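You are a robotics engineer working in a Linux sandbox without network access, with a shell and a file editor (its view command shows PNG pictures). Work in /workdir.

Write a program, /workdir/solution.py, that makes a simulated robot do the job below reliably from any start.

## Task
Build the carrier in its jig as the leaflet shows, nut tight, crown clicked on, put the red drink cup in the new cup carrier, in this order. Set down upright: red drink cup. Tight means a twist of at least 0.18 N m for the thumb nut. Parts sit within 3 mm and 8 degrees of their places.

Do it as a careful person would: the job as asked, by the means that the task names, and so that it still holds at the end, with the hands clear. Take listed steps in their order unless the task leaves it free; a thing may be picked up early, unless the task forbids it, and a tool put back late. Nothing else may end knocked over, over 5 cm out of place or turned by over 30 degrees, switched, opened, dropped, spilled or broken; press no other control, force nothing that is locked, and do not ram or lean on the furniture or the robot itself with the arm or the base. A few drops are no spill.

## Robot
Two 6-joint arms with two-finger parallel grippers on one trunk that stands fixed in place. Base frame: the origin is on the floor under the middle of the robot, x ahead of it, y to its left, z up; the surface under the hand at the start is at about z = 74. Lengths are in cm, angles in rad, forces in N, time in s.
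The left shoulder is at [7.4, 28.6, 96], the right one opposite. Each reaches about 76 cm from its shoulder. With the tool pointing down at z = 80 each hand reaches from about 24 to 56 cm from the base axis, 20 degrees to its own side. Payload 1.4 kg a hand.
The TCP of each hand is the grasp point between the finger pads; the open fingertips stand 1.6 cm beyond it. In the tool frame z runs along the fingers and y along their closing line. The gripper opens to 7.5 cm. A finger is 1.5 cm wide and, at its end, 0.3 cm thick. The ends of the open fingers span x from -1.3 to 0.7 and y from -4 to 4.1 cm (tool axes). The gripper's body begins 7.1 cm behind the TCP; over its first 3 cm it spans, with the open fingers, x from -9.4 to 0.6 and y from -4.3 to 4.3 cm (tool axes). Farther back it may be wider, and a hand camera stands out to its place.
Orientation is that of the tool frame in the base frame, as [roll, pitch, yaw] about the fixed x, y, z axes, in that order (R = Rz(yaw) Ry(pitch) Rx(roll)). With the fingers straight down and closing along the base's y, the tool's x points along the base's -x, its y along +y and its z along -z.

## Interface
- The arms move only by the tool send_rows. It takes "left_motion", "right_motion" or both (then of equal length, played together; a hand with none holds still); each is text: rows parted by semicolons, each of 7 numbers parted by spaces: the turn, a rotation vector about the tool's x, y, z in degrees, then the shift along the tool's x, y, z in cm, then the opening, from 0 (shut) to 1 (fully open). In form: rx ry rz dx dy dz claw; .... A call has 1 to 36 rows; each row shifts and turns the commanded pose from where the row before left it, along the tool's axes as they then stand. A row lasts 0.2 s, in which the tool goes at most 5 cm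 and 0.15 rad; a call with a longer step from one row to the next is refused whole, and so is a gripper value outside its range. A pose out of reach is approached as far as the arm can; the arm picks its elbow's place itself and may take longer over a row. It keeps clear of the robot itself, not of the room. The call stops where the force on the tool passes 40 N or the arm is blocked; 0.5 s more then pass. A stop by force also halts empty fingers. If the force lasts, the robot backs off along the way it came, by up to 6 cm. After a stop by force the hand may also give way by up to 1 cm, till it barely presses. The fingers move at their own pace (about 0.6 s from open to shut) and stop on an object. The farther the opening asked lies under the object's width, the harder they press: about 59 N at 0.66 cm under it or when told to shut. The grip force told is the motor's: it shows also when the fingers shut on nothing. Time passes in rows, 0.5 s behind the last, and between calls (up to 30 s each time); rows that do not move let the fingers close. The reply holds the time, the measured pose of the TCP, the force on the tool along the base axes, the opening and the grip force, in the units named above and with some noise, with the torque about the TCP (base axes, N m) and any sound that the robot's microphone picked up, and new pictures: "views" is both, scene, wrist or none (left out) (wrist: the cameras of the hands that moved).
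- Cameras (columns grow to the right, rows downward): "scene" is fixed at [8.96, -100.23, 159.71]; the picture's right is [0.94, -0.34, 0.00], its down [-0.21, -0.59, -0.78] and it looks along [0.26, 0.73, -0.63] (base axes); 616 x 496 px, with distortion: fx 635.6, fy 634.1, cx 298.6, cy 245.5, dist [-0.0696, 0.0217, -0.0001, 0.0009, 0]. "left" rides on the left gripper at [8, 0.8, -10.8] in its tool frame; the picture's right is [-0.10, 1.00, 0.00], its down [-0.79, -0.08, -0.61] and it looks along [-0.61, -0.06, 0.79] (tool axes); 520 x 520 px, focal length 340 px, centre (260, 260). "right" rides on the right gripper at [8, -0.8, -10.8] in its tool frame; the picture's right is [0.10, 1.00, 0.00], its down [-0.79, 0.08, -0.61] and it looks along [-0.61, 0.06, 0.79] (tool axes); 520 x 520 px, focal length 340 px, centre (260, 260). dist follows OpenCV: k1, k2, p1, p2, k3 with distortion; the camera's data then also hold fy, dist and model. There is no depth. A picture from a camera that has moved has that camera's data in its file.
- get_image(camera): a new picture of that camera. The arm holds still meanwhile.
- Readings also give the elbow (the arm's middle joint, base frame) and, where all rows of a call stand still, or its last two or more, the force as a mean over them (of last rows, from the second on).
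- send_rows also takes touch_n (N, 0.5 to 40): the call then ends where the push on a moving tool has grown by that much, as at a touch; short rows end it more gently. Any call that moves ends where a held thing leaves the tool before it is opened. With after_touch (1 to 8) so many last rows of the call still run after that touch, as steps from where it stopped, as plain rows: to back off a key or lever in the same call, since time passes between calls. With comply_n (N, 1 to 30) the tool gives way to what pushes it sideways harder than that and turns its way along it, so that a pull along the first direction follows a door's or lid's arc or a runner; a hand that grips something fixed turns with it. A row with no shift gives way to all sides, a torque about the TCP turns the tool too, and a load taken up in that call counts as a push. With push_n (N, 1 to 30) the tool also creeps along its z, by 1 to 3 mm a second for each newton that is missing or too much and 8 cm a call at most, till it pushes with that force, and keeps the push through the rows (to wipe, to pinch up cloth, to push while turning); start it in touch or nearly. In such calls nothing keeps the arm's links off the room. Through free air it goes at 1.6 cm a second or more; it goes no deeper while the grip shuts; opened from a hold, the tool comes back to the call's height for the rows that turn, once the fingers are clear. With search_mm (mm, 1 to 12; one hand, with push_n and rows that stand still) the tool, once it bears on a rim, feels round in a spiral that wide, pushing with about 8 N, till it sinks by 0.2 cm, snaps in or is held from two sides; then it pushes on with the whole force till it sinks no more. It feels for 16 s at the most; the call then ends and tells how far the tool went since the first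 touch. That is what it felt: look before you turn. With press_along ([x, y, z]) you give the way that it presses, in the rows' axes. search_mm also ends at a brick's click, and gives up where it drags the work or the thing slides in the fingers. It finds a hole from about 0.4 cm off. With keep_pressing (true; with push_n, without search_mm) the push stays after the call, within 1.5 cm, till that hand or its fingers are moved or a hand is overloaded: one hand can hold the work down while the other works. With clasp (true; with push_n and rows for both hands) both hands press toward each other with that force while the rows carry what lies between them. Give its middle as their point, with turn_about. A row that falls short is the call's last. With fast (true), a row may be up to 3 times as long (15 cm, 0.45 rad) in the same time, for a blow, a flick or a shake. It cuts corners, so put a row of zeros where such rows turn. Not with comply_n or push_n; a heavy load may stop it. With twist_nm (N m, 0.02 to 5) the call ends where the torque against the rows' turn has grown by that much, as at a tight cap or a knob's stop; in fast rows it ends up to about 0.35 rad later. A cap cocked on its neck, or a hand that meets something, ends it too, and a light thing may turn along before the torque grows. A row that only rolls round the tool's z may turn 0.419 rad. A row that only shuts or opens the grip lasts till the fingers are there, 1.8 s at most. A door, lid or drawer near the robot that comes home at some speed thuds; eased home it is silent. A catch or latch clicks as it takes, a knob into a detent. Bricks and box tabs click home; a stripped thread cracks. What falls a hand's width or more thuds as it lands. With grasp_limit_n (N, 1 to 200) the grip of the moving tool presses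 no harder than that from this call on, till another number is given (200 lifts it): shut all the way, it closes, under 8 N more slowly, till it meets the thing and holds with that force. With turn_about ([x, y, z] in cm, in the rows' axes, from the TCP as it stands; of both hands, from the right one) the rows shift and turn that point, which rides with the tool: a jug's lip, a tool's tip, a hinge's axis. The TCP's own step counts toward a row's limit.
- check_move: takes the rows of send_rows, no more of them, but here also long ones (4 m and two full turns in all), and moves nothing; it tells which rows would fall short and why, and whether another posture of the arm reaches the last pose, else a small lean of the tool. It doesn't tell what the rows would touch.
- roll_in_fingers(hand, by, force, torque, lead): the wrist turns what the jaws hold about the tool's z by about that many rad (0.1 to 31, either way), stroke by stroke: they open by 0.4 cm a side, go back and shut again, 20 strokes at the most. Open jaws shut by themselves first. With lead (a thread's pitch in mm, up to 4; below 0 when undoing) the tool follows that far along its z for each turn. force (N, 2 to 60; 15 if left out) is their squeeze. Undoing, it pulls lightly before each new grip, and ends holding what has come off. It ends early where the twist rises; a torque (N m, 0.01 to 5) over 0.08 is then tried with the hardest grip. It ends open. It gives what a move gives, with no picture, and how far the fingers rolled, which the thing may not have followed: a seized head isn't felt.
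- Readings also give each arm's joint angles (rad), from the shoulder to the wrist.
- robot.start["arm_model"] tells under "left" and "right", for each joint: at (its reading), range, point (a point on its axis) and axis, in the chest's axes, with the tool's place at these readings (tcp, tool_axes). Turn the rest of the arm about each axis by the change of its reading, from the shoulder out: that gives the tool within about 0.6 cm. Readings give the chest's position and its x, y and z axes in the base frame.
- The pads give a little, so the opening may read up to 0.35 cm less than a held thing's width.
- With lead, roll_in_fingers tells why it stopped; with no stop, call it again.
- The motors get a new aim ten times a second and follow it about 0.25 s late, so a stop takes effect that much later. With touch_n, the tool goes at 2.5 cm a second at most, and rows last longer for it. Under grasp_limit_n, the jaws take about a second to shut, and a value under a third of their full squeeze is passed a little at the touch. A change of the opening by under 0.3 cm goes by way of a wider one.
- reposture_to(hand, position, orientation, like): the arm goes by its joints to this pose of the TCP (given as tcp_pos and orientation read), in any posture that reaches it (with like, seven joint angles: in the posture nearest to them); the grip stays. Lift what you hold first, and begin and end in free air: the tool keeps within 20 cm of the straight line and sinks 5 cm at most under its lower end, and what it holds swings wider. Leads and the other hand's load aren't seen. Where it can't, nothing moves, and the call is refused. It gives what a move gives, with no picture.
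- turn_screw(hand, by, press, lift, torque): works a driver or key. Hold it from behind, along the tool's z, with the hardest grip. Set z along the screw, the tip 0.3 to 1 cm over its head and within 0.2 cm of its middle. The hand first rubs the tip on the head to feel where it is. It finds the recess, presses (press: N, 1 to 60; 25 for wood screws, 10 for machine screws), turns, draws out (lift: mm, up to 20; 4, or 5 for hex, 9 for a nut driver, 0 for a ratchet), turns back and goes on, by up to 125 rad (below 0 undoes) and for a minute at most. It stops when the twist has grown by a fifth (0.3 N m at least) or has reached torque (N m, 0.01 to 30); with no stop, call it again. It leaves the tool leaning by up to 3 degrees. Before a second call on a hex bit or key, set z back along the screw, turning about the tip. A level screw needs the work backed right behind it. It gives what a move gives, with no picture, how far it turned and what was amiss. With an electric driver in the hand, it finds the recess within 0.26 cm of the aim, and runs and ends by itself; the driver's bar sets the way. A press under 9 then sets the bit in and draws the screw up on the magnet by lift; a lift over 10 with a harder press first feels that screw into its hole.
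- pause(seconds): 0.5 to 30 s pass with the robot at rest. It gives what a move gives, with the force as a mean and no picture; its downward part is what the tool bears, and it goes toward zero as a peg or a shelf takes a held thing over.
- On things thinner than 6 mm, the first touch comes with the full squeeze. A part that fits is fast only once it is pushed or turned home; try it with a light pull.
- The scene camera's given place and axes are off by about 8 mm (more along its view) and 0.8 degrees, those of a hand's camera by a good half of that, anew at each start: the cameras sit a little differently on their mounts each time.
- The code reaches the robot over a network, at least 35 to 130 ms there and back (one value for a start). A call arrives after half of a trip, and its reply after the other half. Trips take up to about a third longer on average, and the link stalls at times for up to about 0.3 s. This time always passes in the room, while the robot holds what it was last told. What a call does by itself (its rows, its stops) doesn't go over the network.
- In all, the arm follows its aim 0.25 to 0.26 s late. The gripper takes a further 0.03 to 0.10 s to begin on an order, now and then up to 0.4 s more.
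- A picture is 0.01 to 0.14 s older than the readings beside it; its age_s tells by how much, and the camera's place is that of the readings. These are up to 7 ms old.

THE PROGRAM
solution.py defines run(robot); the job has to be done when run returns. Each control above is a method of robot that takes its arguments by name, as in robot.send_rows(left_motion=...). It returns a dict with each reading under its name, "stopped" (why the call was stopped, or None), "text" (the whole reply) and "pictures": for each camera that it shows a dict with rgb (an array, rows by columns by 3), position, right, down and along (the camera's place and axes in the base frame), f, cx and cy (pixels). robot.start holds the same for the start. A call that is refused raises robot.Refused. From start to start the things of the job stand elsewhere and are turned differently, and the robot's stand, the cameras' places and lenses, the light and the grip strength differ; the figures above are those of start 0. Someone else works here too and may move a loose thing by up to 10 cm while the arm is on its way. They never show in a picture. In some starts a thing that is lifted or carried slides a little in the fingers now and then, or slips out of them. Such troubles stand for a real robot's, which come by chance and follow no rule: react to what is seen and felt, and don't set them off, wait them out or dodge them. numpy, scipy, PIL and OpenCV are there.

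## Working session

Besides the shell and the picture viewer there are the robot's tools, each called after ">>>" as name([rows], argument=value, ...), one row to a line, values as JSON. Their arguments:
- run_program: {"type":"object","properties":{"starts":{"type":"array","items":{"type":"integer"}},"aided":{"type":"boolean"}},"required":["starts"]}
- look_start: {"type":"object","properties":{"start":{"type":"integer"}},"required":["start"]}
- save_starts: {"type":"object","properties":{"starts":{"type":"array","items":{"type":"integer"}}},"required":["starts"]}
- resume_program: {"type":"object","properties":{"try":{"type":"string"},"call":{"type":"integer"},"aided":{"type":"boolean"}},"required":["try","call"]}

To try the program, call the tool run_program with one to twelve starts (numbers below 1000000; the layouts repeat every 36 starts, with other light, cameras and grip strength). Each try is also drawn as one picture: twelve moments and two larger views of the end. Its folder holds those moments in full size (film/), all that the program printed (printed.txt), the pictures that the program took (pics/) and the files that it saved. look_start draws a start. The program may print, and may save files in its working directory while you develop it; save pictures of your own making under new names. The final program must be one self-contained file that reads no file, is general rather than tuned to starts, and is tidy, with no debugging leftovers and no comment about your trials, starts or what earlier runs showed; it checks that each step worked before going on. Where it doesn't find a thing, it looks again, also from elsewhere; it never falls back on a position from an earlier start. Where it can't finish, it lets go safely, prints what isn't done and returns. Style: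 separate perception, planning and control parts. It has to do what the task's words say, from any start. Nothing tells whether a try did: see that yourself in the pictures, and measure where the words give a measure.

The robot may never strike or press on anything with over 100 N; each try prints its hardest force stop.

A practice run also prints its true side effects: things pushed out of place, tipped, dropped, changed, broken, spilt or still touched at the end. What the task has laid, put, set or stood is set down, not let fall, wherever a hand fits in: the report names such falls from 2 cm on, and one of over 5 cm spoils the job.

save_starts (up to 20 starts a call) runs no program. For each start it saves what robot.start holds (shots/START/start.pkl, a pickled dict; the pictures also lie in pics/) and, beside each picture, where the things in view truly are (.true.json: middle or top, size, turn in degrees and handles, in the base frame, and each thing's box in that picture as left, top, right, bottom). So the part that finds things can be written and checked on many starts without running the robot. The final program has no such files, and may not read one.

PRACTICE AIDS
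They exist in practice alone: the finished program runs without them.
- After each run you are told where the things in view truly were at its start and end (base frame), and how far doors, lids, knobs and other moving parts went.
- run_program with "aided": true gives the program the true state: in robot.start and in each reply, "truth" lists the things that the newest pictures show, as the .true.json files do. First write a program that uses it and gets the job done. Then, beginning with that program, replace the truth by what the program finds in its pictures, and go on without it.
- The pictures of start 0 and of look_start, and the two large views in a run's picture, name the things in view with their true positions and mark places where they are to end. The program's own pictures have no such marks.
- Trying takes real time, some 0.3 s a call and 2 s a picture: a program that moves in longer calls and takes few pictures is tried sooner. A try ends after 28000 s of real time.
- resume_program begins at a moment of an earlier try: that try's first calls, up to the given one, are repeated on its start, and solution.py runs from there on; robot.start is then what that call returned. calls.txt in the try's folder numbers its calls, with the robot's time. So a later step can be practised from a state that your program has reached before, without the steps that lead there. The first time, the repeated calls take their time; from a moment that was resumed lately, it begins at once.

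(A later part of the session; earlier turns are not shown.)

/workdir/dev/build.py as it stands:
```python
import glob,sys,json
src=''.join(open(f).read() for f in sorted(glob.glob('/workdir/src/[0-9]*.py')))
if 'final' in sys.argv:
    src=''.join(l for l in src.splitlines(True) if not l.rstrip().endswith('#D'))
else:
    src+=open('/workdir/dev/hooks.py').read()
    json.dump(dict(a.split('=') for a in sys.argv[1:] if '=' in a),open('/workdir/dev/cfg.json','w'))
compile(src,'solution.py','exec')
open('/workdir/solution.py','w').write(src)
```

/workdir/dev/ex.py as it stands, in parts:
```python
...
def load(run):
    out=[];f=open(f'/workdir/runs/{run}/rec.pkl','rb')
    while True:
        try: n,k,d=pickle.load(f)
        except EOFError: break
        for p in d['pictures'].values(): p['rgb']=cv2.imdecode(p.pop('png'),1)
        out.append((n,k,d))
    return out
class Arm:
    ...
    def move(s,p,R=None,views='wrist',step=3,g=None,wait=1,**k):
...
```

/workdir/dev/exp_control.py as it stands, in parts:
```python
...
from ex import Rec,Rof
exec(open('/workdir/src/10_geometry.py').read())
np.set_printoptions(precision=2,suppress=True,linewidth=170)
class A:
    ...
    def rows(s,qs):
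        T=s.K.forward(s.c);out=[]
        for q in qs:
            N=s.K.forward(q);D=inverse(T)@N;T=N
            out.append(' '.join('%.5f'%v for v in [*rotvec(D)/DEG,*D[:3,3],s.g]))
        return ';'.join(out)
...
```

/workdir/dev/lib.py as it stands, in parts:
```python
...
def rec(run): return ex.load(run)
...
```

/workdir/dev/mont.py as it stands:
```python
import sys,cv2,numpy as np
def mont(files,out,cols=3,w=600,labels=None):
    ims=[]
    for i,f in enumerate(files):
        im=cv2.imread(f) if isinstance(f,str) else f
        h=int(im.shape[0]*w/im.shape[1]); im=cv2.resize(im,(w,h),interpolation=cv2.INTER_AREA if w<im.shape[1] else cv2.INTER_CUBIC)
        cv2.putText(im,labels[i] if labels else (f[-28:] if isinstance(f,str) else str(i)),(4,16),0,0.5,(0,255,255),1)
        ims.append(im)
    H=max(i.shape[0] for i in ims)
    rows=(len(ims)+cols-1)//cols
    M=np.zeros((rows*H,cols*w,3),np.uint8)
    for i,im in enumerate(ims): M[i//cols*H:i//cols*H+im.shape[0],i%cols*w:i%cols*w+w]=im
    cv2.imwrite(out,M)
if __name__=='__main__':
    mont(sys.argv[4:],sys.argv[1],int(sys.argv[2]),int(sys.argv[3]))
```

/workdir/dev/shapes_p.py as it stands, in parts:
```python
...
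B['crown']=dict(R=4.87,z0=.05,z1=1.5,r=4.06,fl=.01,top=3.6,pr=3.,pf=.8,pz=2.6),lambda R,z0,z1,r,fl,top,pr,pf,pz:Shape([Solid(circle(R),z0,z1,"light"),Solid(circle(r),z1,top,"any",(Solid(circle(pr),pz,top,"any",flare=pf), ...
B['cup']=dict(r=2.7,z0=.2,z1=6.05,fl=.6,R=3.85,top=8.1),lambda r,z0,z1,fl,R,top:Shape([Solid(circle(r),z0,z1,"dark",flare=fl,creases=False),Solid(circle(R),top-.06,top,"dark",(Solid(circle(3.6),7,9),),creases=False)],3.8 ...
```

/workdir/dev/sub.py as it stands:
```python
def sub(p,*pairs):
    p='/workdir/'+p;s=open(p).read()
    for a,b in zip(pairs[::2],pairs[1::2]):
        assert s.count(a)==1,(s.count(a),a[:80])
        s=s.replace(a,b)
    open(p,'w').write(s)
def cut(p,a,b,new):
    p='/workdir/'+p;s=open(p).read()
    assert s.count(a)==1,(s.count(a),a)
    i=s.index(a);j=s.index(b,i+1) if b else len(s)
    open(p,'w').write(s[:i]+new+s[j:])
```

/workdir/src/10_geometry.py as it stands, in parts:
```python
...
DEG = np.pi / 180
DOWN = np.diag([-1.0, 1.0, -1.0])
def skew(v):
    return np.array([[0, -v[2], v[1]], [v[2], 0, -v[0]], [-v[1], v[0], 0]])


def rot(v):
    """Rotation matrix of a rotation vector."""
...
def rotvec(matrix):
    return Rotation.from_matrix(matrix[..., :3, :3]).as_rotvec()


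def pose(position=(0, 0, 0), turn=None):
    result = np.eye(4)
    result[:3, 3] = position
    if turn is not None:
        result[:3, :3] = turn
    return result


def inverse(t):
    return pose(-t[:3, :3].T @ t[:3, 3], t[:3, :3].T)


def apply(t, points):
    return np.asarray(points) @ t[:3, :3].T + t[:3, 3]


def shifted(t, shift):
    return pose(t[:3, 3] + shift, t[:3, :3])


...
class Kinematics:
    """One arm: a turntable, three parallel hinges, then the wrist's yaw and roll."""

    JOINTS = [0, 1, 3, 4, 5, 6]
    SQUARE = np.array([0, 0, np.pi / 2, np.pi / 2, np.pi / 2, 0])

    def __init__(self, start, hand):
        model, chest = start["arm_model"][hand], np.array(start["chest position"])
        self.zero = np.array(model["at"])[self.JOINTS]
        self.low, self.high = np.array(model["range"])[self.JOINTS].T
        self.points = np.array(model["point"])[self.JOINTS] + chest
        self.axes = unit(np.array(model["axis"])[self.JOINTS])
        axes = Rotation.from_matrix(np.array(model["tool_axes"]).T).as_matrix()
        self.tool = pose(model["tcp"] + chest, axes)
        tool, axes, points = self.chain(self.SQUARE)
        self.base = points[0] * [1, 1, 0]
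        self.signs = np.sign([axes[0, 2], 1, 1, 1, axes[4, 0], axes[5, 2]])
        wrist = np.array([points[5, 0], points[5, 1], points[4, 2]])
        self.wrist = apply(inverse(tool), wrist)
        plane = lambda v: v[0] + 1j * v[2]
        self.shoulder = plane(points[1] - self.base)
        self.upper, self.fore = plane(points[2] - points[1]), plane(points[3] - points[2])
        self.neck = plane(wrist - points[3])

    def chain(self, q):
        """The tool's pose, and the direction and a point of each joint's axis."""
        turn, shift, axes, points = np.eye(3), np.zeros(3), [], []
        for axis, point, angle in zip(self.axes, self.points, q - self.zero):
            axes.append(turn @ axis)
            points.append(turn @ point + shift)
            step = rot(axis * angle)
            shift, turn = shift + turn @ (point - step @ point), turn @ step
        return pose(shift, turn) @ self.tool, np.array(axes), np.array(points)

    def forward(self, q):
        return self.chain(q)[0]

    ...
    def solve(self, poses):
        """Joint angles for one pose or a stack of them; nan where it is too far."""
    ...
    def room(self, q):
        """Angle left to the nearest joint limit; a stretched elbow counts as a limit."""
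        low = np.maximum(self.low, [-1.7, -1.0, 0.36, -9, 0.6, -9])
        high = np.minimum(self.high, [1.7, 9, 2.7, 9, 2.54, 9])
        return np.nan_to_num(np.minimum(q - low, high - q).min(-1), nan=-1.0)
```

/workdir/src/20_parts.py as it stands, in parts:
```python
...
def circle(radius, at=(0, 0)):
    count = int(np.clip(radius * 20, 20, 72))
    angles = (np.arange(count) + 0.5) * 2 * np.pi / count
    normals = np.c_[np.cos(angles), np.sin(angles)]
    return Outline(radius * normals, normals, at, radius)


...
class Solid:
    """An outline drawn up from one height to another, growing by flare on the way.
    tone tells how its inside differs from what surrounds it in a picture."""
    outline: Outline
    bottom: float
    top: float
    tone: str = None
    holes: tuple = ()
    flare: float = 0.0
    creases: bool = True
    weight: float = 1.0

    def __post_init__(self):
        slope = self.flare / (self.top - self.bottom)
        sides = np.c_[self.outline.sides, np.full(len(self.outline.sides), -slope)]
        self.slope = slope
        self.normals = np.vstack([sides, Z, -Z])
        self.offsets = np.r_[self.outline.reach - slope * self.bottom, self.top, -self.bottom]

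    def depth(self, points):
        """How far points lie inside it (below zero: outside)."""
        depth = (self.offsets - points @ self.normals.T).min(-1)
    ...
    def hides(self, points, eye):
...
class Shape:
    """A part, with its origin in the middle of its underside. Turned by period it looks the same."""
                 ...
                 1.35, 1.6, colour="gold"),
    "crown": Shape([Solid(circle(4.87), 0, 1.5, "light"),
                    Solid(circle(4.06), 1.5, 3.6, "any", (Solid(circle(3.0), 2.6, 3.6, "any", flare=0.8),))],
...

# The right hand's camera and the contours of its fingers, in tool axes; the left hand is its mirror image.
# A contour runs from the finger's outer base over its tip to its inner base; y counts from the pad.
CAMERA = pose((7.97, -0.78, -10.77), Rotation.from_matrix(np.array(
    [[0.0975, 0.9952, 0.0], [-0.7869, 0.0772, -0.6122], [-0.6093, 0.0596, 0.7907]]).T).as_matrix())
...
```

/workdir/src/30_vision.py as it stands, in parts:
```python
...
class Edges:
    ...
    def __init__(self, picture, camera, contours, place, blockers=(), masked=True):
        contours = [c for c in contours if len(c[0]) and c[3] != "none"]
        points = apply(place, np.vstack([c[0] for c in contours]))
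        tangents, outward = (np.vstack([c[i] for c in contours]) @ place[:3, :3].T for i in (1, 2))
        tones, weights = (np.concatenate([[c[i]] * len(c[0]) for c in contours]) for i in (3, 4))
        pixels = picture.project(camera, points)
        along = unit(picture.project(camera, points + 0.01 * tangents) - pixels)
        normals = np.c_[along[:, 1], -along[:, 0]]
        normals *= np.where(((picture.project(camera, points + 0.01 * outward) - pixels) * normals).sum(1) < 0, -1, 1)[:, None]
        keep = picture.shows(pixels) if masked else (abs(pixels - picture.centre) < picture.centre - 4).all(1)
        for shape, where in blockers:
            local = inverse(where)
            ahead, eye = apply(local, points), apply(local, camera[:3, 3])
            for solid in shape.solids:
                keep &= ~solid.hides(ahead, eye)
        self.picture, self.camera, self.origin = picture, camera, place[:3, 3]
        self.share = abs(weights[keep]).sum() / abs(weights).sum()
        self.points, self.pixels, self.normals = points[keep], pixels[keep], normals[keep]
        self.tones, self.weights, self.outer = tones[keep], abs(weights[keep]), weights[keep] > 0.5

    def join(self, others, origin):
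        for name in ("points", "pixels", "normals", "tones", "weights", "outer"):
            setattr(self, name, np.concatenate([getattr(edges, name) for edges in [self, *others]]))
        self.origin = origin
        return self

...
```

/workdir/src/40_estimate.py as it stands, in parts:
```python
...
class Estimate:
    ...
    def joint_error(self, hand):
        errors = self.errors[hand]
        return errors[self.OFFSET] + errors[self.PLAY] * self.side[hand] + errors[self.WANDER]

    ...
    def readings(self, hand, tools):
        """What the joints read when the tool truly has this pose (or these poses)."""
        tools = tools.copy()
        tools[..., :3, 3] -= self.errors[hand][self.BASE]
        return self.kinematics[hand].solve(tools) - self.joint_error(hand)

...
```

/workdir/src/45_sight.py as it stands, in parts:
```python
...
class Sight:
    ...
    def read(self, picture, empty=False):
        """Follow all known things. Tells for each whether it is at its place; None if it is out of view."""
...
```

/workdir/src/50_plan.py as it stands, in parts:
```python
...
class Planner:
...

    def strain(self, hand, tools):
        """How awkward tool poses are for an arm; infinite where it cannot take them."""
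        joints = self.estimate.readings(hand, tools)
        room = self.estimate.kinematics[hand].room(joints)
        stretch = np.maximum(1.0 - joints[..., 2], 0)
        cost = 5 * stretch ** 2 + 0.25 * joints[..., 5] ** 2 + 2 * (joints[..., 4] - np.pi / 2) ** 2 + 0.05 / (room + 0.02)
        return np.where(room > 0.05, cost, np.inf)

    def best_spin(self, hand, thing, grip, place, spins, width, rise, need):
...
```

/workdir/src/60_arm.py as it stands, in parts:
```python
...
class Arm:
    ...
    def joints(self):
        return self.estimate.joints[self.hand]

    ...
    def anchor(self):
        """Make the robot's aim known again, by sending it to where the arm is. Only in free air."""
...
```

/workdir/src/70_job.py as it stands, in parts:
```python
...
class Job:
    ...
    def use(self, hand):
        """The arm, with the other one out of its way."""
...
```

>>> run_program(starts=[0])

```text
start 0: the program ran to its end; ended at 24 s after 153 calls; force stops 0; side effects: none; picture: runs/015_start0/film.png
truly, at the start (base frame, cm): carrier jig middle [39.5, 0.0, 74.8], turned -90.0 degrees; carrier sole middle [48.9, 32.0, 77.7], turned -93.0 degrees; ballast weight middle [36.6, 32.1, 75.7], turned -93.0 degrees; sensor magnet middle [23.9, 16.4, 75.0], turned 127.0 degrees; sensor magnet middle [29.2, 7.1, 75.0], turned -147.0 degrees; carrier shell middle [48.6, 18.2, 77.2], turned -93.0 degrees; washer middle [38.4, -15.3, 76.2], turned -92.0 degrees; thumb nut middle [27.9, -33.0, 74.8], turned 20.0 degrees; carrier crown middle [47.3, -21.2, 77.0], turned -162.0 degrees; red drink cup middle [42.2, -36.3, 78.1], turned -87.0 degrees; new cup carrier top [47.3, -21.2, 77.8], turned -162.0 degrees; crown parts board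 middle [45.3, -19.1, 75.0], turned -92.0 degrees; sole parts board middle [43.8, 25.2, 74.6], turned -93.0 degrees
truly, at the end (base frame, cm): carrier jig middle [39.5, 0.0, 74.8], turned -90.0 degrees; carrier sole middle [48.9, 32.0, 77.7], turned -93.0 degrees; ballast weight middle [36.6, 32.1, 75.7], turned -93.0 degrees; sensor magnet middle [23.9, 16.4, 75.0], turned 127.0 degrees; sensor magnet middle [29.2, 7.1, 75.0], turned -147.0 degrees; carrier shell middle [48.6, 18.2, 77.2], turned -93.0 degrees; washer middle [38.4, -15.3, 76.2], turned -92.0 degrees; thumb nut middle [27.9, -33.0, 74.8], turned 20.0 degrees; carrier crown middle [47.3, -21.2, 77.0], turned -162.0 degrees; red drink cup middle [42.2, -36.3, 78.1], turned -87.0 degrees; new cup carrier top [47.3, -21.2, 77.8], turned -162.0 degrees; crown parts board middle [45.3, -19.1, 75.0], turned -92.0 degrees; sole parts board middle [43.8, 25.2, 74.6], turned -93.0 degrees
```

View /workdir/dev/c_cup.png

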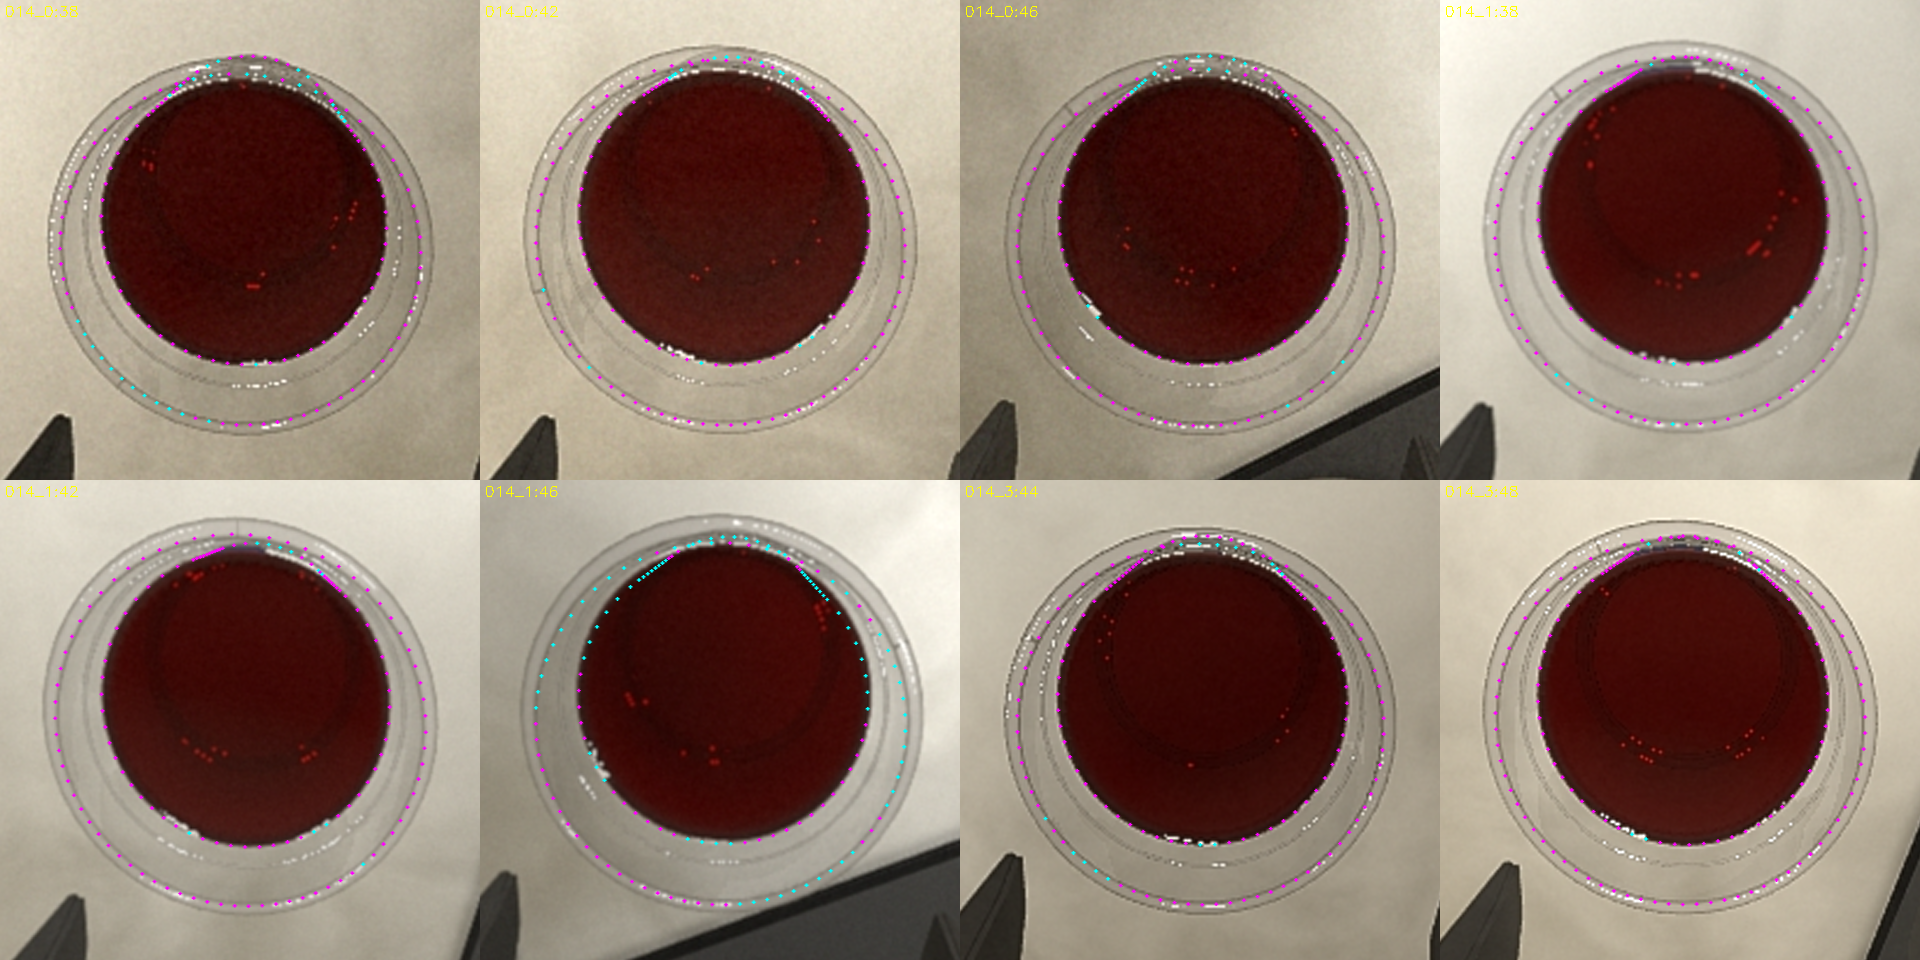

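```bash
cd /workdir/dev; sed -i 's/R=3.85,top=8.1),lambda/R=4.12,top=8.1),lambda/' shapes_p.py; python3 calib.py cup 014; python3 - <<'E'
from lib import *
import re,collections
d=rec('014_start0')[40][2];print([x for x in d['truth'] if 'cup' in x['name'] or 'crown' in x['name']])
st=rec('015_start0')[0][2];K=Kinematics(st,'right');print(K.base)
O=pickle.load(open('/workdir/runs/015_start0/near.pkl','rb'));print(O[0][5][:600])
E
```

```text
cup 21
  r=2.857(1.4) z0=0.245(9.5) z1=5.989(7.0) fl=0.491(0.7) R=4.124(1.7) top=8.150(6.2)
  support [0.6  0.81 0.88] dz 0.0 0.036 swell 0.02
[{'name': 'carrier crown', 'centre': [47.3, -21.2, 77.0], 'size': [9.7, 9.5, 3.6], 'yaw': -162.0, 'tilt': 0, 'foot_top_z': [75.2, 78.8]}, {'name': 'red drink cup', 'centre': [42.2, -36.3, 78.1], 'size': [7.7, 7.5, 8.2], 'yaw': -87.0, 'tilt': 0, 'foot_top_z': [74.0, 82.2]}, {'name': 'new cup carrier', 'top': [47.3, -21.2, 77.8], 'size': [6.6, 6.6], 'yaw': -162.0}, {'name': 'crown parts board', 'centre': [45.3, -19.1, 75.0], 'size': [15.0, 24.0, 2.0], 'yaw': -92.0, 'tilt': 0, 'foot_top_z': [74.0, 76.0]}]
[  6.   -30.01   0.  ]
right hand would fall short: row 26, 27, 28, 29, 30, 31 (row 26: the arm would meet the robot's body; short by 1.0 cm and 0.0 rad; no clear posture reaches the last pose from here)
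```

```bash
cd /workdir/dev; python3 - <<'E'
from lib import *
import re,collections
st=rec('015_start0')[0][2];K=Kinematics(st,'right')
O=pickle.load(open('/workdir/runs/015_start0/near.pkl','rb'));T={}
for ang,pit,yaw,z,Ts,t in O:
    m=re.search(r'\(row (\d+): ([^;]*)',t);s='   ok    '
    if m:
        i=int(m[1])-1;P=Ts[i];q=K.solve(P);r=36-i
        cam=apply(P,CAMERA[:3,3]);w=apply(P,K.wrist)
        s=f"{r:2d}{'B' if 'body' in m[2] else 'o'} c{np.hypot(*(cam-K.base)[:2]):2.0f} w{np.hypot(*(w-K.base)[:2]):2.0f} e{q[2]:.2f} r{K.room(q):+.2f}"
    T.setdefault((ang,pit,yaw),[]).append(s)
for k,v in T.items():
    if k[2] in(0,60,-105): print(str(k).ljust(15),' | '.join(v))
E
```

```text
(0, -10, 0)     11B c 5 w18 e2.68 r+0.02 | 14B c 8 w21 e2.50 r+0.20 | 13B c 7 w20 e2.42 r+0.28 |  9B c 3 w16 e2.36 r+0.22 | 36o c30 w43 e0.69 r-0.30
(0, -10, 60)    14B c15 w19 e2.63 r+0.07 | 14B c15 w19 e2.57 r+0.13 | 10B c11 w16 e2.56 r+0.14 | 10B c11 w16 e2.37 r+0.20 | 36o c35 w41 e0.90 r-0.22
(0, -10, -105)  17B c22 w19 e2.63 r+0.07 | 16B c21 w18 e2.60 r+0.10 | 11B c16 w13 e2.61 r+0.09 | 11B c16 w13 e2.40 r+0.14 | 36o c40 w38 e1.14 r-0.15
(0, 0, 0)       14B c 6 w18 e2.72 r-0.02 | 16B c 8 w20 e2.57 r+0.13 | 16B c 8 w20 e2.43 r+0.27 | 11B c 3 w15 e2.37 r+0.31 | 36o c28 w40 e1.04 r-0.02
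(0, 0, 60)      15B c14 w18 e2.75 r-0.05 | 15B c14 w18 e2.67 r+0.03 | 13B c12 w16 e2.57 r+0.13 | 11B c11 w14 e2.41 r+0.27 | 10o c10 w13 e2.14 r-0.02
(0, 0, -105)    18B c21 w17 e2.76 r-0.06 | 17B c20 w16 e2.71 r-0.01 | 14B c17 w14 e2.63 r+0.07 | 12B c15 w12 e2.45 r+0.22 | 13o c16 w13 e2.14 r-0.02
(0, 20, 0)      24B c13 w22 e2.66 r+0.04 | 17B c 6 w15 e2.83 r-0.13 | 20B c 9 w18 e2.57 r+0.13 | 17B c 6 w15 e2.43 r+0.27 |    ok    
(0, 20, 60)     18B c13 w15 e2.96 r-0.26 | 17B c13 w14 e2.89 r-0.19 | 13B c10 w10 e2.77 r-0.07 | 13B c10 w10 e2.54 r+0.16 |  8B c 7 w 6 e2.26 r+0.01
(0, 20, -105)   19B c18 w13 e3.04 r-0.34 | 20B c19 w14 e2.92 r-0.22 | 14B c14 w 8 e2.84 r-0.14 | 15B c15 w 9 e2.59 r+0.11 |  9o c10 w 5 e2.30 r-0.07
(50, -10, 0)    22B c16 w29 e2.21 r+0.49 | 22B c16 w29 e2.16 r+0.54 | 21B c15 w28 e2.10 r+0.52 |  9B c 3 w16 e2.36 r+0.22 | 36o c30 w43 e0.69 r-0.30
(50, -10, 60)   28B c28 w33 e2.01 r+0.69 | 27B c27 w32 e2.01 r+0.69 | 12B c13 w17 e2.50 r+0.20 | 10B c11 w16 e2.37 r+0.20 | 36o c35 w41 e0.90 r-0.22
(50, -10, -105) 23B c27 w25 e2.38 r+0.32 | 22B c26 w24 e2.37 r+0.33 | 12B c17 w14 e2.58 r+0.12 | 11B c16 w13 e2.40 r+0.14 | 36o c40 w38 e1.14 r-0.15
(50, 0, 0)      23B c15 w27 e2.34 r+0.36 | 23B c15 w27 e2.28 r+0.42 | 21B c13 w25 e2.24 r+0.46 | 11B c 3 w15 e2.37 r+0.31 |  8o c 1 w12 e2.15 r-0.02
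(50, 0, 60)     29B c27 w31 e2.16 r+0.54 | 28B c26 w30 e2.15 r+0.55 | 22B c20 w24 e2.28 r+0.42 | 11B c11 w14 e2.41 r+0.27 | 10o c10 w13 e2.14 r-0.02
(50, 0, -105)   24B c27 w23 e2.52 r+0.18 | 24B c27 w23 e2.46 r+0.24 | 21B c24 w20 e2.43 r+0.27 | 12B c15 w12 e2.45 r+0.22 | 13o c16 w13 e2.14 r-0.02
(50, 20, 0)     29B c18 w27 e2.45 r+0.25 | 25B c14 w23 e2.55 r+0.15 | 20B c 9 w18 e2.57 r+0.13 | 17B c 6 w15 e2.43 r+0.27 |    ok    
(50, 20, 60)    32B c26 w29 e2.40 r+0.30 | 31B c25 w28 e2.39 r+0.31 | 22B c17 w19 e2.58 r+0.12 | 13B c10 w10 e2.54 r+0.16 |  8B c 7 w 6 e2.26 r+0.01
(50, 20, -105)  26B c25 w20 e2.78 r-0.08 | 26B c25 w20 e2.72 r-0.02 | 21B c20 w15 e2.72 r-0.02 | 15B c15 w 9 e2.59 r+0.11 | 10o c11 w 5 e2.30 r-0.01
```

```bash
cd /workdir; cat > dev/scr/near.py <<'E'
arm=job.arms['right'];K=arm.kinematics;job.use('right');arm.anchor();T0=K.forward(arm.aim);out=[];rng=np.random.default_rng(1)
while len(out)<450:
    y=rng.uniform(-48,15);z=75.5+22*rng.uniform()**1.7;ang=np.arctan2(y+30,16);pit=rng.uniform(-30,25);yaw=rng.uniform(-110,110)
    R=rot((ang+yaw*DEG)*Z)@DOWN;R=rot(-pit*DEG*Y)@R
    Ts=[pose((x,y,z),R) for x in np.arange(34,12,-.75)]
    ok=K.room(K.solve(np.array(Ts)))>0
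    if not ok[:12].all(): continue
    Ts=Ts[:np.argmin(np.r_[ok,False])];rows=[];last=T0
    for T in Ts:
        s=inverse(last)@T;last=T;rows.append(' '.join(f'{v:.4f}' for v in [*rotvec(s)/DEG,*s[:3,3],1]))
    r=robot.check_move(right_motion=';'.join(rows));out.append((Ts,r['text']))
pickle.dump(out,open('near.pkl','wb'))
E
python3 dev/build.py script=/workdir/dev/scr/near.py
```

```text
(no output)
```

>>> run_program(starts=[0], aided=true)

```text
start 0: the program ran to its end; ended at 59 s after 453 calls; force stops 0; side effects: none; picture: runs/016_start0/film.png
truly, at the start (base frame, cm): carrier jig middle [39.5, 0.0, 74.8], turned -90.0 degrees; carrier sole middle [48.9, 32.0, 77.7], turned -93.0 degrees; ballast weight middle [36.6, 32.1, 75.7], turned -93.0 degrees; sensor magnet middle [23.9, 16.4, 75.0], turned 127.0 degrees; sensor magnet middle [29.2, 7.1, 75.0], turned -147.0 degrees; carrier shell middle [48.6, 18.2, 77.2], turned -93.0 degrees; washer middle [38.4, -15.3, 76.2], turned -92.0 degrees; thumb nut middle [27.9, -33.0, 74.8], turned 20.0 degrees; carrier crown middle [47.3, -21.2, 77.0], turned -162.0 degrees; red drink cup middle [42.2, -36.3, 78.1], turned -87.0 degrees; new cup carrier top [47.3, -21.2, 77.8], turned -162.0 degrees; crown parts board middle [45.3, -19.1, 75.0], turned -92.0 degrees; sole parts board middle [43.8, 25.2, 74.6], turned -93.0 degrees
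truly, at the end (base frame, cm): carrier jig middle [39.5, 0.0, 74.8], turned -90.0 degrees; carrier sole middle [48.9, 32.0, 77.7], turned -93.0 degrees; ballast weight middle [36.6, 32.1, 75.7], turned -93.0 degrees; sensor magnet middle [23.9, 16.4, 75.0], turned 127.0 degrees; sensor magnet middle [29.2, 7.1, 75.0], turned -147.0 degrees; carrier shell middle [48.6, 18.2, 77.2], turned -93.0 degrees; washer middle [38.4, -15.3, 76.2], turned -92.0 degrees; thumb nut middle [27.9, -33.0, 74.8], turned 20.0 degrees; carrier crown middle [47.3, -21.2, 77.0], turned -162.0 degrees; red drink cup middle [42.2, -36.3, 78.1], turned -87.0 degrees; new cup carrier top [47.3, -21.2, 77.8], turned -162.0 degrees; crown parts board middle [45.3, -19.1, 75.0], turned -92.0 degrees; sole parts board middle [43.8, 25.2, 74.6], turned -93.0 degrees
```

```bash
cd /workdir/dev; cat > t_near.py <<'E'
from lib import *
import re
from scipy.optimize import differential_evolution as de
O=pickle.load(open('/workdir/runs/016_start0/near.pkl','rb'));R=[];P=[];X0=[];cen=[]
for Ts,t in O:
    m=re.search(r'\(row (\d+): ([^;]*)',t)
    if m and 'body' not in m[2]: continue
    R.append(Ts[0][:3,:3]);P.append(Ts[0][:3,3]);cen.append(not m);X0.append(Ts[int(m[1])-1][0,3]+.37 if m else Ts[-1][0,3])
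R,P,X0,cen=map(np.array,(R,P,X0,cen));print(len(R),cen.sum())
def lim(p):
    front,top,rc,xs,ys,zs,rs,xs2,ys2,zs2,rf=p
    pts=np.array([(8,-.8,-10.8),(xs,ys,zs),(xs,-ys,zs),(xs2,ys2,zs2),(xs2,-ys2,zs2),(-1,4,-3),(-1,-4,-3)]);rad=np.array([rc,rs,rs,rs,rs,rf,rf])
    q=np.einsum('nij,kj->nki',R,pts);dz=np.maximum(q[...,2]+P[:,2:]-top,0)
    return np.where(dz<rad,front+np.sqrt(np.maximum(rad**2-dz**2,0))-q[...,0],0).max(1)
def err(p):
    e=lim(p)-X0;return np.where(cen,np.maximum(e,0),e)
r=de(lambda p:np.minimum(abs(err(p)),4).mean(),[(6,16),(78,95),(0,8),(-10,3),(0,10),(-20,-5),(0,8),(-10,3),(0,10),(-20,-5),(0,6)],seed=0,maxiter=300,tol=1e-3)
e=err(r.x);print(r.x,r.fun,np.percentile(e[~cen],[0,2,10,50,90,98,100]))
for i in np.argsort(e)[:14]: print(P[i][1:],X0[i],e[i].round(1),(R[i]@[0,0,1]),R[i][:,0])
E
python3 t_near.py
```

```text
450 94
[13.89 86.32  0.02 -8.6   5.55 -7.21  3.19 -0.05  5.48 -6.55  4.36] 1.114970347143295 [-22.37 -17.87 -14.12  -0.14   0.97   4.14  12.2 ]
[-29.5   88.32] 22.37 -22.4 [ 0.28  0.   -0.96] [-0.8   0.55 -0.24]
[-33.77  91.37] 20.87 -20.9 [ 0.07  0.   -1.  ] [-0.98  0.18 -0.07]
[-29.71  90.24] 20.87 -20.9 [ 0.02  0.   -1.  ] [-0.98 -0.17 -0.02]
[-25.83  88.98] 20.12 -20.1 [ 0.22  0.   -0.97] [0.03 1.   0.01]
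[-24.24  93.03] 19.37 -19.4 [ 0.21  0.   -0.98] [-0.96 -0.21 -0.2 ]
[-31.76  89.39] 19.37 -19.4 [ 0.15  0.   -0.99] [-0.04  1.   -0.01]
[-33.2   93.27] 18.62 -18.6 [ 0.15  0.   -0.99] [-0.99  0.05 -0.15]
[-33.22  92.17] 17.87 -17.9 [ 0.16  0.   -0.99] [-0.22  0.98 -0.04]
[-36.48  92.57] 17.87 -17.9 [ 0.34  0.   -0.94] [-0.83 -0.46 -0.3 ]
[-26.63  93.01] 17.12 -17.1 [-0.12  0.   -0.99] [-0.17  0.98  0.02]
[-27.88  92.6 ] 17.12 -17.1 [-0.13  0.   -0.99] [-0.34  0.94  0.05]
[-34.81  90.32] 17.12 -17.1 [-0.08  0.   -1.  ] [-0.37 -0.93  0.03]
[-25.48  95.48] 17.12 -17.1 [ 0.25  0.   -0.97] [ 0.5  -0.85  0.13]
[-37.53  94.47] 17.12 -17.1 [ 0.41  0.   -0.91] [-0.79 -0.5  -0.36]
```

```bash
cd /workdir/dev; python3 - <<'E'
s=open('t_near.py').read()
i=s.index('def lim');j=s.index('def err')
s=s[:i]+'''def lim(p):
    front,top,rc,xs,ys,zs,rs,xs2,ys2,zs2,rp,tp,xc=p
    pts=np.array([(xc,-.8,-10.8),(xs,ys,zs),(xs,-ys,zs),(xs2,ys2,zs2),(xs2,-ys2,zs2),(0,0,0)]);rad=np.array([rc,rs,rs,rs,rs,rs])
    q=np.einsum('nij,kj->nki',R,pts);z=q[...,2]+P[:,2:];dz=np.maximum(z-top,0);dy=q[...,1]+P[:,1:2]+30
    a=np.where(dz<rad,front+np.sqrt(np.maximum(rad**2-dz**2,0))-q[...,0],0).max(1)
    b=np.where((abs(dy)<rp+rad)&(z<tp),6+np.sqrt(np.maximum((rp+rad)**2-dy**2,0))-q[...,0],0).max(1)
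    return np.maximum(np.maximum(a,b),12)
'''+s[j:]
s=s.replace("(-20,-5),(0,6)]","(-20,-5),(0,12),(90,120),(3,10)]").replace("np.minimum(abs(err(p)),4).mean()","(lambda e:np.where(e<0,-3*e,e))(err(p)).mean()").replace(':14]',':6]')
open('t_near.py','w').write(s)
E
python3 t_near.py
```

```text
450 94
[ 15.99  85.12   0.83  -7.19   3.26  -6.84   3.91  -1.73   3.34  -5.     5.7  102.68   9.91] 1.3023208324705484 [-1.55 -1.1  -0.33  0.49  2.78  5.78 12.6 ]
[-31.31  86.79] 24.62 -1.5 [ 0.42  0.   -0.91] [-0.72  0.62 -0.33]
[-38.74  90.62] 13.37 -1.4 [-0.31  0.   -0.95] [-0.79  0.56  0.25]
[-0.79 88.37] 19.37 -1.2 [ 0.32  0.   -0.95] [ 0.19 -0.98  0.06]
[-29.5   88.32] 22.37 -1.2 [ 0.28  0.   -0.96] [-0.8   0.55 -0.24]
[-27.23  90.19] 16.37 -1.2 [-0.23  0.   -0.97] [-0.97  0.01  0.23]
[-1.59 86.32] 20.87 -1.2 [ 0.16  0.   -0.99] [ 0.5  -0.86  0.08]
```

```bash
cd /workdir/dev; python3 - <<'E'
from sub import *
cut('src/20_parts.py','    "crown": Shape(','}\n\n# The right','''    "crown": Shape([Solid(circle(4.89), 0.1, 1.42, "light"),
                    Solid(circle(4.13), 1.42, 3.6, "any", (Solid(circle(3.0), 2.6, 3.6, "any", flare=0.78),), flare=-0.1),
                    Solid(circle(3.0), 2.4, 2.6, "any", creases=False, weight=0.6)], 4.89, 3.6),
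    "cup": Shape([Solid(circle(2.85), 0.25, 6.0, "dark", flare=0.5, creases=False),
                  Solid(circle(4.12), 8.09, 8.15, "dark", (Solid(circle(3.6), 8, 9),), creases=False, weight=0.7),
                  Solid(circle(3.5), 6.0, 8.1, None, (Solid(circle(3.4), 6.0, 8.1, flare=0.25),), flare=0.35, clear=True)],
                 3.85, 8.2, colour="red"),
''')
sub('src/20_parts.py','''    weight: float = 1.0

''','''    weight: float = 1.0
    clear: bool = False

''')
sub('src/30_vision.py','''                keep &= ~solid.hides(ahead, eye)''','''                keep &= solid.clear or ~solid.hides(ahead, eye)''')
sub('src/10_geometry.py','''        return np.nan_to_num(np.minimum(q - low, high - q).min(-1), nan=-1.0)
''','''        return np.nan_to_num(np.minimum(q - low, high - q).min(-1), nan=-1.0)

    def body_gap(self, tools):
        """How far the gripper stays from the robot's own deck and this arm's pedestal."""
        balls = np.einsum("...ij,kj->...ki", tools[..., :3, :3], self.BALLS[:, :3]) + tools[..., None, :3, 3]
        deck = np.hypot(np.maximum(balls[..., 0] - 16.0, 0), np.maximum(balls[..., 2] - 85.1, 0))
        pedestal = np.linalg.norm((balls - self.base)[..., :2], axis=-1) - 5.7 + np.maximum(balls[..., 2] - 103, 0)
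        return (np.minimum(deck, pedestal) - self.BALLS[:, 3]).min(-1)
''','''np.pi / 2, np.pi / 2, 0])
''','''np.pi / 2, np.pi / 2, 0])
    BALLS = np.array([(9.9, 0, -10.8, 1.0), (0, 0, 0, 3.9), (-7.2, 3.3, -6.8, 3.9), (-7.2, -3.3, -6.8, 3.9),
                      (-1.7, 3.3, -5, 3.9), (-1.7, -3.3, -5, 3.9)])
''')
sub('src/50_plan.py','''        joints = self.estimate.readings(hand, tools)
        room = self.estimate.kinematics[hand].room(joints)
        stretch = np.maximum(1.0 - joints[..., 2], 0)
        cost = 5 * stretch ** 2 + 0.25 * joints[..., 5] ** 2 + 2 * (joints[..., 4] - np.pi / 2) ** 2 + 0.05 / (room + 0.02)
        return np.where(room > 0.05, cost, np.inf)
''','''        joints = self.estimate.readings(hand, tools)
        room = self.room(hand, joints)
        stretch = np.maximum(1.0 - joints[..., 2], 0)
        cost = 5 * stretch ** 2 + 0.25 * joints[..., 5] ** 2 + 2 * (joints[..., 4] - np.pi / 2) ** 2
        return np.where(room > 0.05, cost + 0.05 / (abs(room) + 0.02), np.inf)
''','''    def strain(self''','''    def room(self, hand, joints):
        """The angle left to the joints' limits or, at 20 cm a radian, to the robot's body."""
        kinematics = self.estimate.kinematics[hand]
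        return np.minimum(kinematics.room(joints), np.nan_to_num(kinematics.body_gap(kinematics.forward(joints)) - 1.2) / 20)

    def strain(self''')
E
grep -n "def forward" -A3 ../src/10_geometry.py
```

```text
127:    def forward(self, q):
128-        return self.chain(q)[0]
129-
130-    def jacobian(self, q, point=None):
```

```bash
cd /workdir/dev; python3 - <<'E'
from sub import *
cut('src/10_geometry.py','    def chain(self, q):','    def jacobian','''    def links(self, q):
        """How each link is moved, from the turntable out, at one set of joint angles or a stack of them."""
        moves = [np.eye(4)]
        for twist, angle in zip(self.twists, np.moveaxis(q - self.zero, -1, 0)[..., None, None]):
            moves.append(moves[-1] @ (np.eye(4) + np.sin(angle) * twist + (1 - np.cos(angle)) * (twist @ twist)))
        return moves[1:]

    def forward(self, q):
        return self.links(q)[-1] @ self.tool

    def chain(self, q):
        """The tool's pose, and the direction and a point of each joint's axis."""
        moves = self.links(q)
        return (moves[-1] @ self.tool, np.array([move[:3, :3] @ axis for move, axis in zip(moves, self.axes)]),
                np.array([apply(move, point) for move, point in zip(moves, self.points)]))

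''')
sub('src/10_geometry.py','''        axes = Rotation.from_matrix(np.array(model''','''        self.twists = [np.vstack([np.c_[skew(axis), np.cross(point, axis)], np.zeros(4)])
                       for axis, point in zip(self.axes, self.points)]
        axes = Rotation.from_matrix(np.array(model''',
'''    return pose(t[:3, 3] + shift, t[:3, :3])
''','''    result = t.copy()
    result[..., :3, 3] += shift
    return result


def spun(t, angle):
    """The pose turned about its own z."""
    return t @ pose(turn=rot(angle * Z))
''','''    return np.asarray(points) @ t[:3, :3].T + t[:3, 3]
''','''    """Points moved by a pose; by a stack of poses, a stack of them."""
    return np.asarray(points) @ np.swapaxes(t[..., :3, :3], -1, -2) + (t[:3, 3] if t.ndim == 2 else t[:, None, :3, 3])
''',
'''        balls = np.einsum("...ij,kj->...ki", tools[..., :3, :3], self.BALLS[:, :3]) + tools[..., None, :3, 3]
''','''        balls = apply(tools, self.BALLS[:, :3])
''')
sub('src/40_estimate.py','''        tools = tools.copy()
        tools[..., :3, 3] -= self.errors[hand][self.BASE]
        return self.kinematics[hand].solve(tools) - self.joint_error(hand)''','''        return self.kinematics[hand].solve(shifted(tools, -self.errors[hand][self.BASE])) - self.joint_error(hand)''')
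E
cat t_plan.py; python3 - <<'E'
import json,glob,numpy as np
for s in range(36):
    T={}
    for f in glob.glob(f'/workdir/shots/{s}/**/*.true.json',recursive=True):
        d=json.load(open(f));d=d if isinstance(d,list) else d.get('things',d)
        for x in d: T[x['name']]=x
    l=T.get('carrier leaflet');j=T['carrier jig']['centre']
    print(s,j[:2],l and (l['centre'],l['size'],l['yaw'],l.get('tilt'),l.get('foot_top_z')))
E
```

```text
from lib import *
def world(s):
    st=kin0.start(s);E=Estimate(st);tr=kin0.truth(s);n=0
    for k,v in tr.items():
        if k not in TN: continue
        for x in v:
            name=TN[k]
            if name=='magnet': n+=1;name+=f' {n}'
            t=E[name];R=rot((x['yaw']+90)*DEG*Z) if t.shape.period else np.eye(3)
            c=np.array(x['centre'])-R@[.8*(name=='sole'),0,t.shape.height/2+(.4 if name=='crown board' else 0)]
            if t.shape.flat: c[2]=74
            t.pose=pose(c,R)
    return E
if __name__=='__main__':
  for s in map(int,sys.argv[1:]):
    E=world(s);P=Planner(E);J=E['jig'].pose;out=f'{s:2d}';t0=time.time()
    for name,g in (('sole',(0,0,1.2)),('ballast',(0,0,1.6)),('magnet 1',(0,2.6,1.9)),('magnet 2',(0,-2.6,1.9)),('shell',(0,0,1.6)),('washer',(0,0,4.3)),('nut',(0,0,4.5)),('crown',(0,0,4.1)),('cup',(0,0,6.7))):
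        t=E[name]
        if t.pose is None: continue
        goal=J@pose(g);m=P.moves(t,t.pose,goal)
        if m:
            m=m[0];a=goal@pose(turn=rot(m.set_spin*Z))@m.grip.tool
            out+=f' {name[:3]}:{m.hand[0]}{np.arccos(-a[2,2])/DEG:.0f}/{m.cost:.1f}'
        else: out+=f' {name[:3]}:NONE   '
        t.pose=goal
    print(out,f'{time.time()-t0:.0f}s',flush=True)
0 [39.5, 0.0] None
1 [44.5, 10.0] None
2 [44.5, 10.0] None
3 [39.5, 5.0] None
4 [49.5, 5.0] None
5 [49.5, 5.0] None
6 [44.5, 0.0] ([67.5, -10.5, 87.3], [42.0, 19.3, 26.5], -90.0, 0, [74.0, 100.5])
7 [49.5, 5.0] None
8 [54.5, 10.0] None
9 [44.5, 5.0] None
10 [39.5, -5.0] None
11 [44.5, -5.0] None
12 [44.5, 5.0] None
13 [49.5, 5.0] None
14 [49.5, 5.0] None
15 [49.5, -5.0] None
16 [49.5, -5.0] None
17 [44.5, 5.0] ([72.5, -6.4, 87.3], [42.0, 19.3, 26.5], -101.0, 0, [74.0, 100.5])
18 [49.5, -5.0] None
19 [44.5, 15.0] None
20 [39.5, 0.0] None
21 [44.5, -5.0] None
22 [49.5, 15.0] None
23 [54.5, 10.0] None
24 [54.5, 5.0] None
25 [44.5, 0.0] None
26 [54.5, -5.0] None
27 [44.5, 5.0] None
28 [44.5, 5.0] None
29 [44.5, 10.0] None
30 [49.5, 15.0] None
31 [54.5, 5.0] None
32 [54.5, 5.0] None
33 [54.5, 15.0] None
34 [49.5, 5.0] None
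35 [49.5, -5.0] None
```

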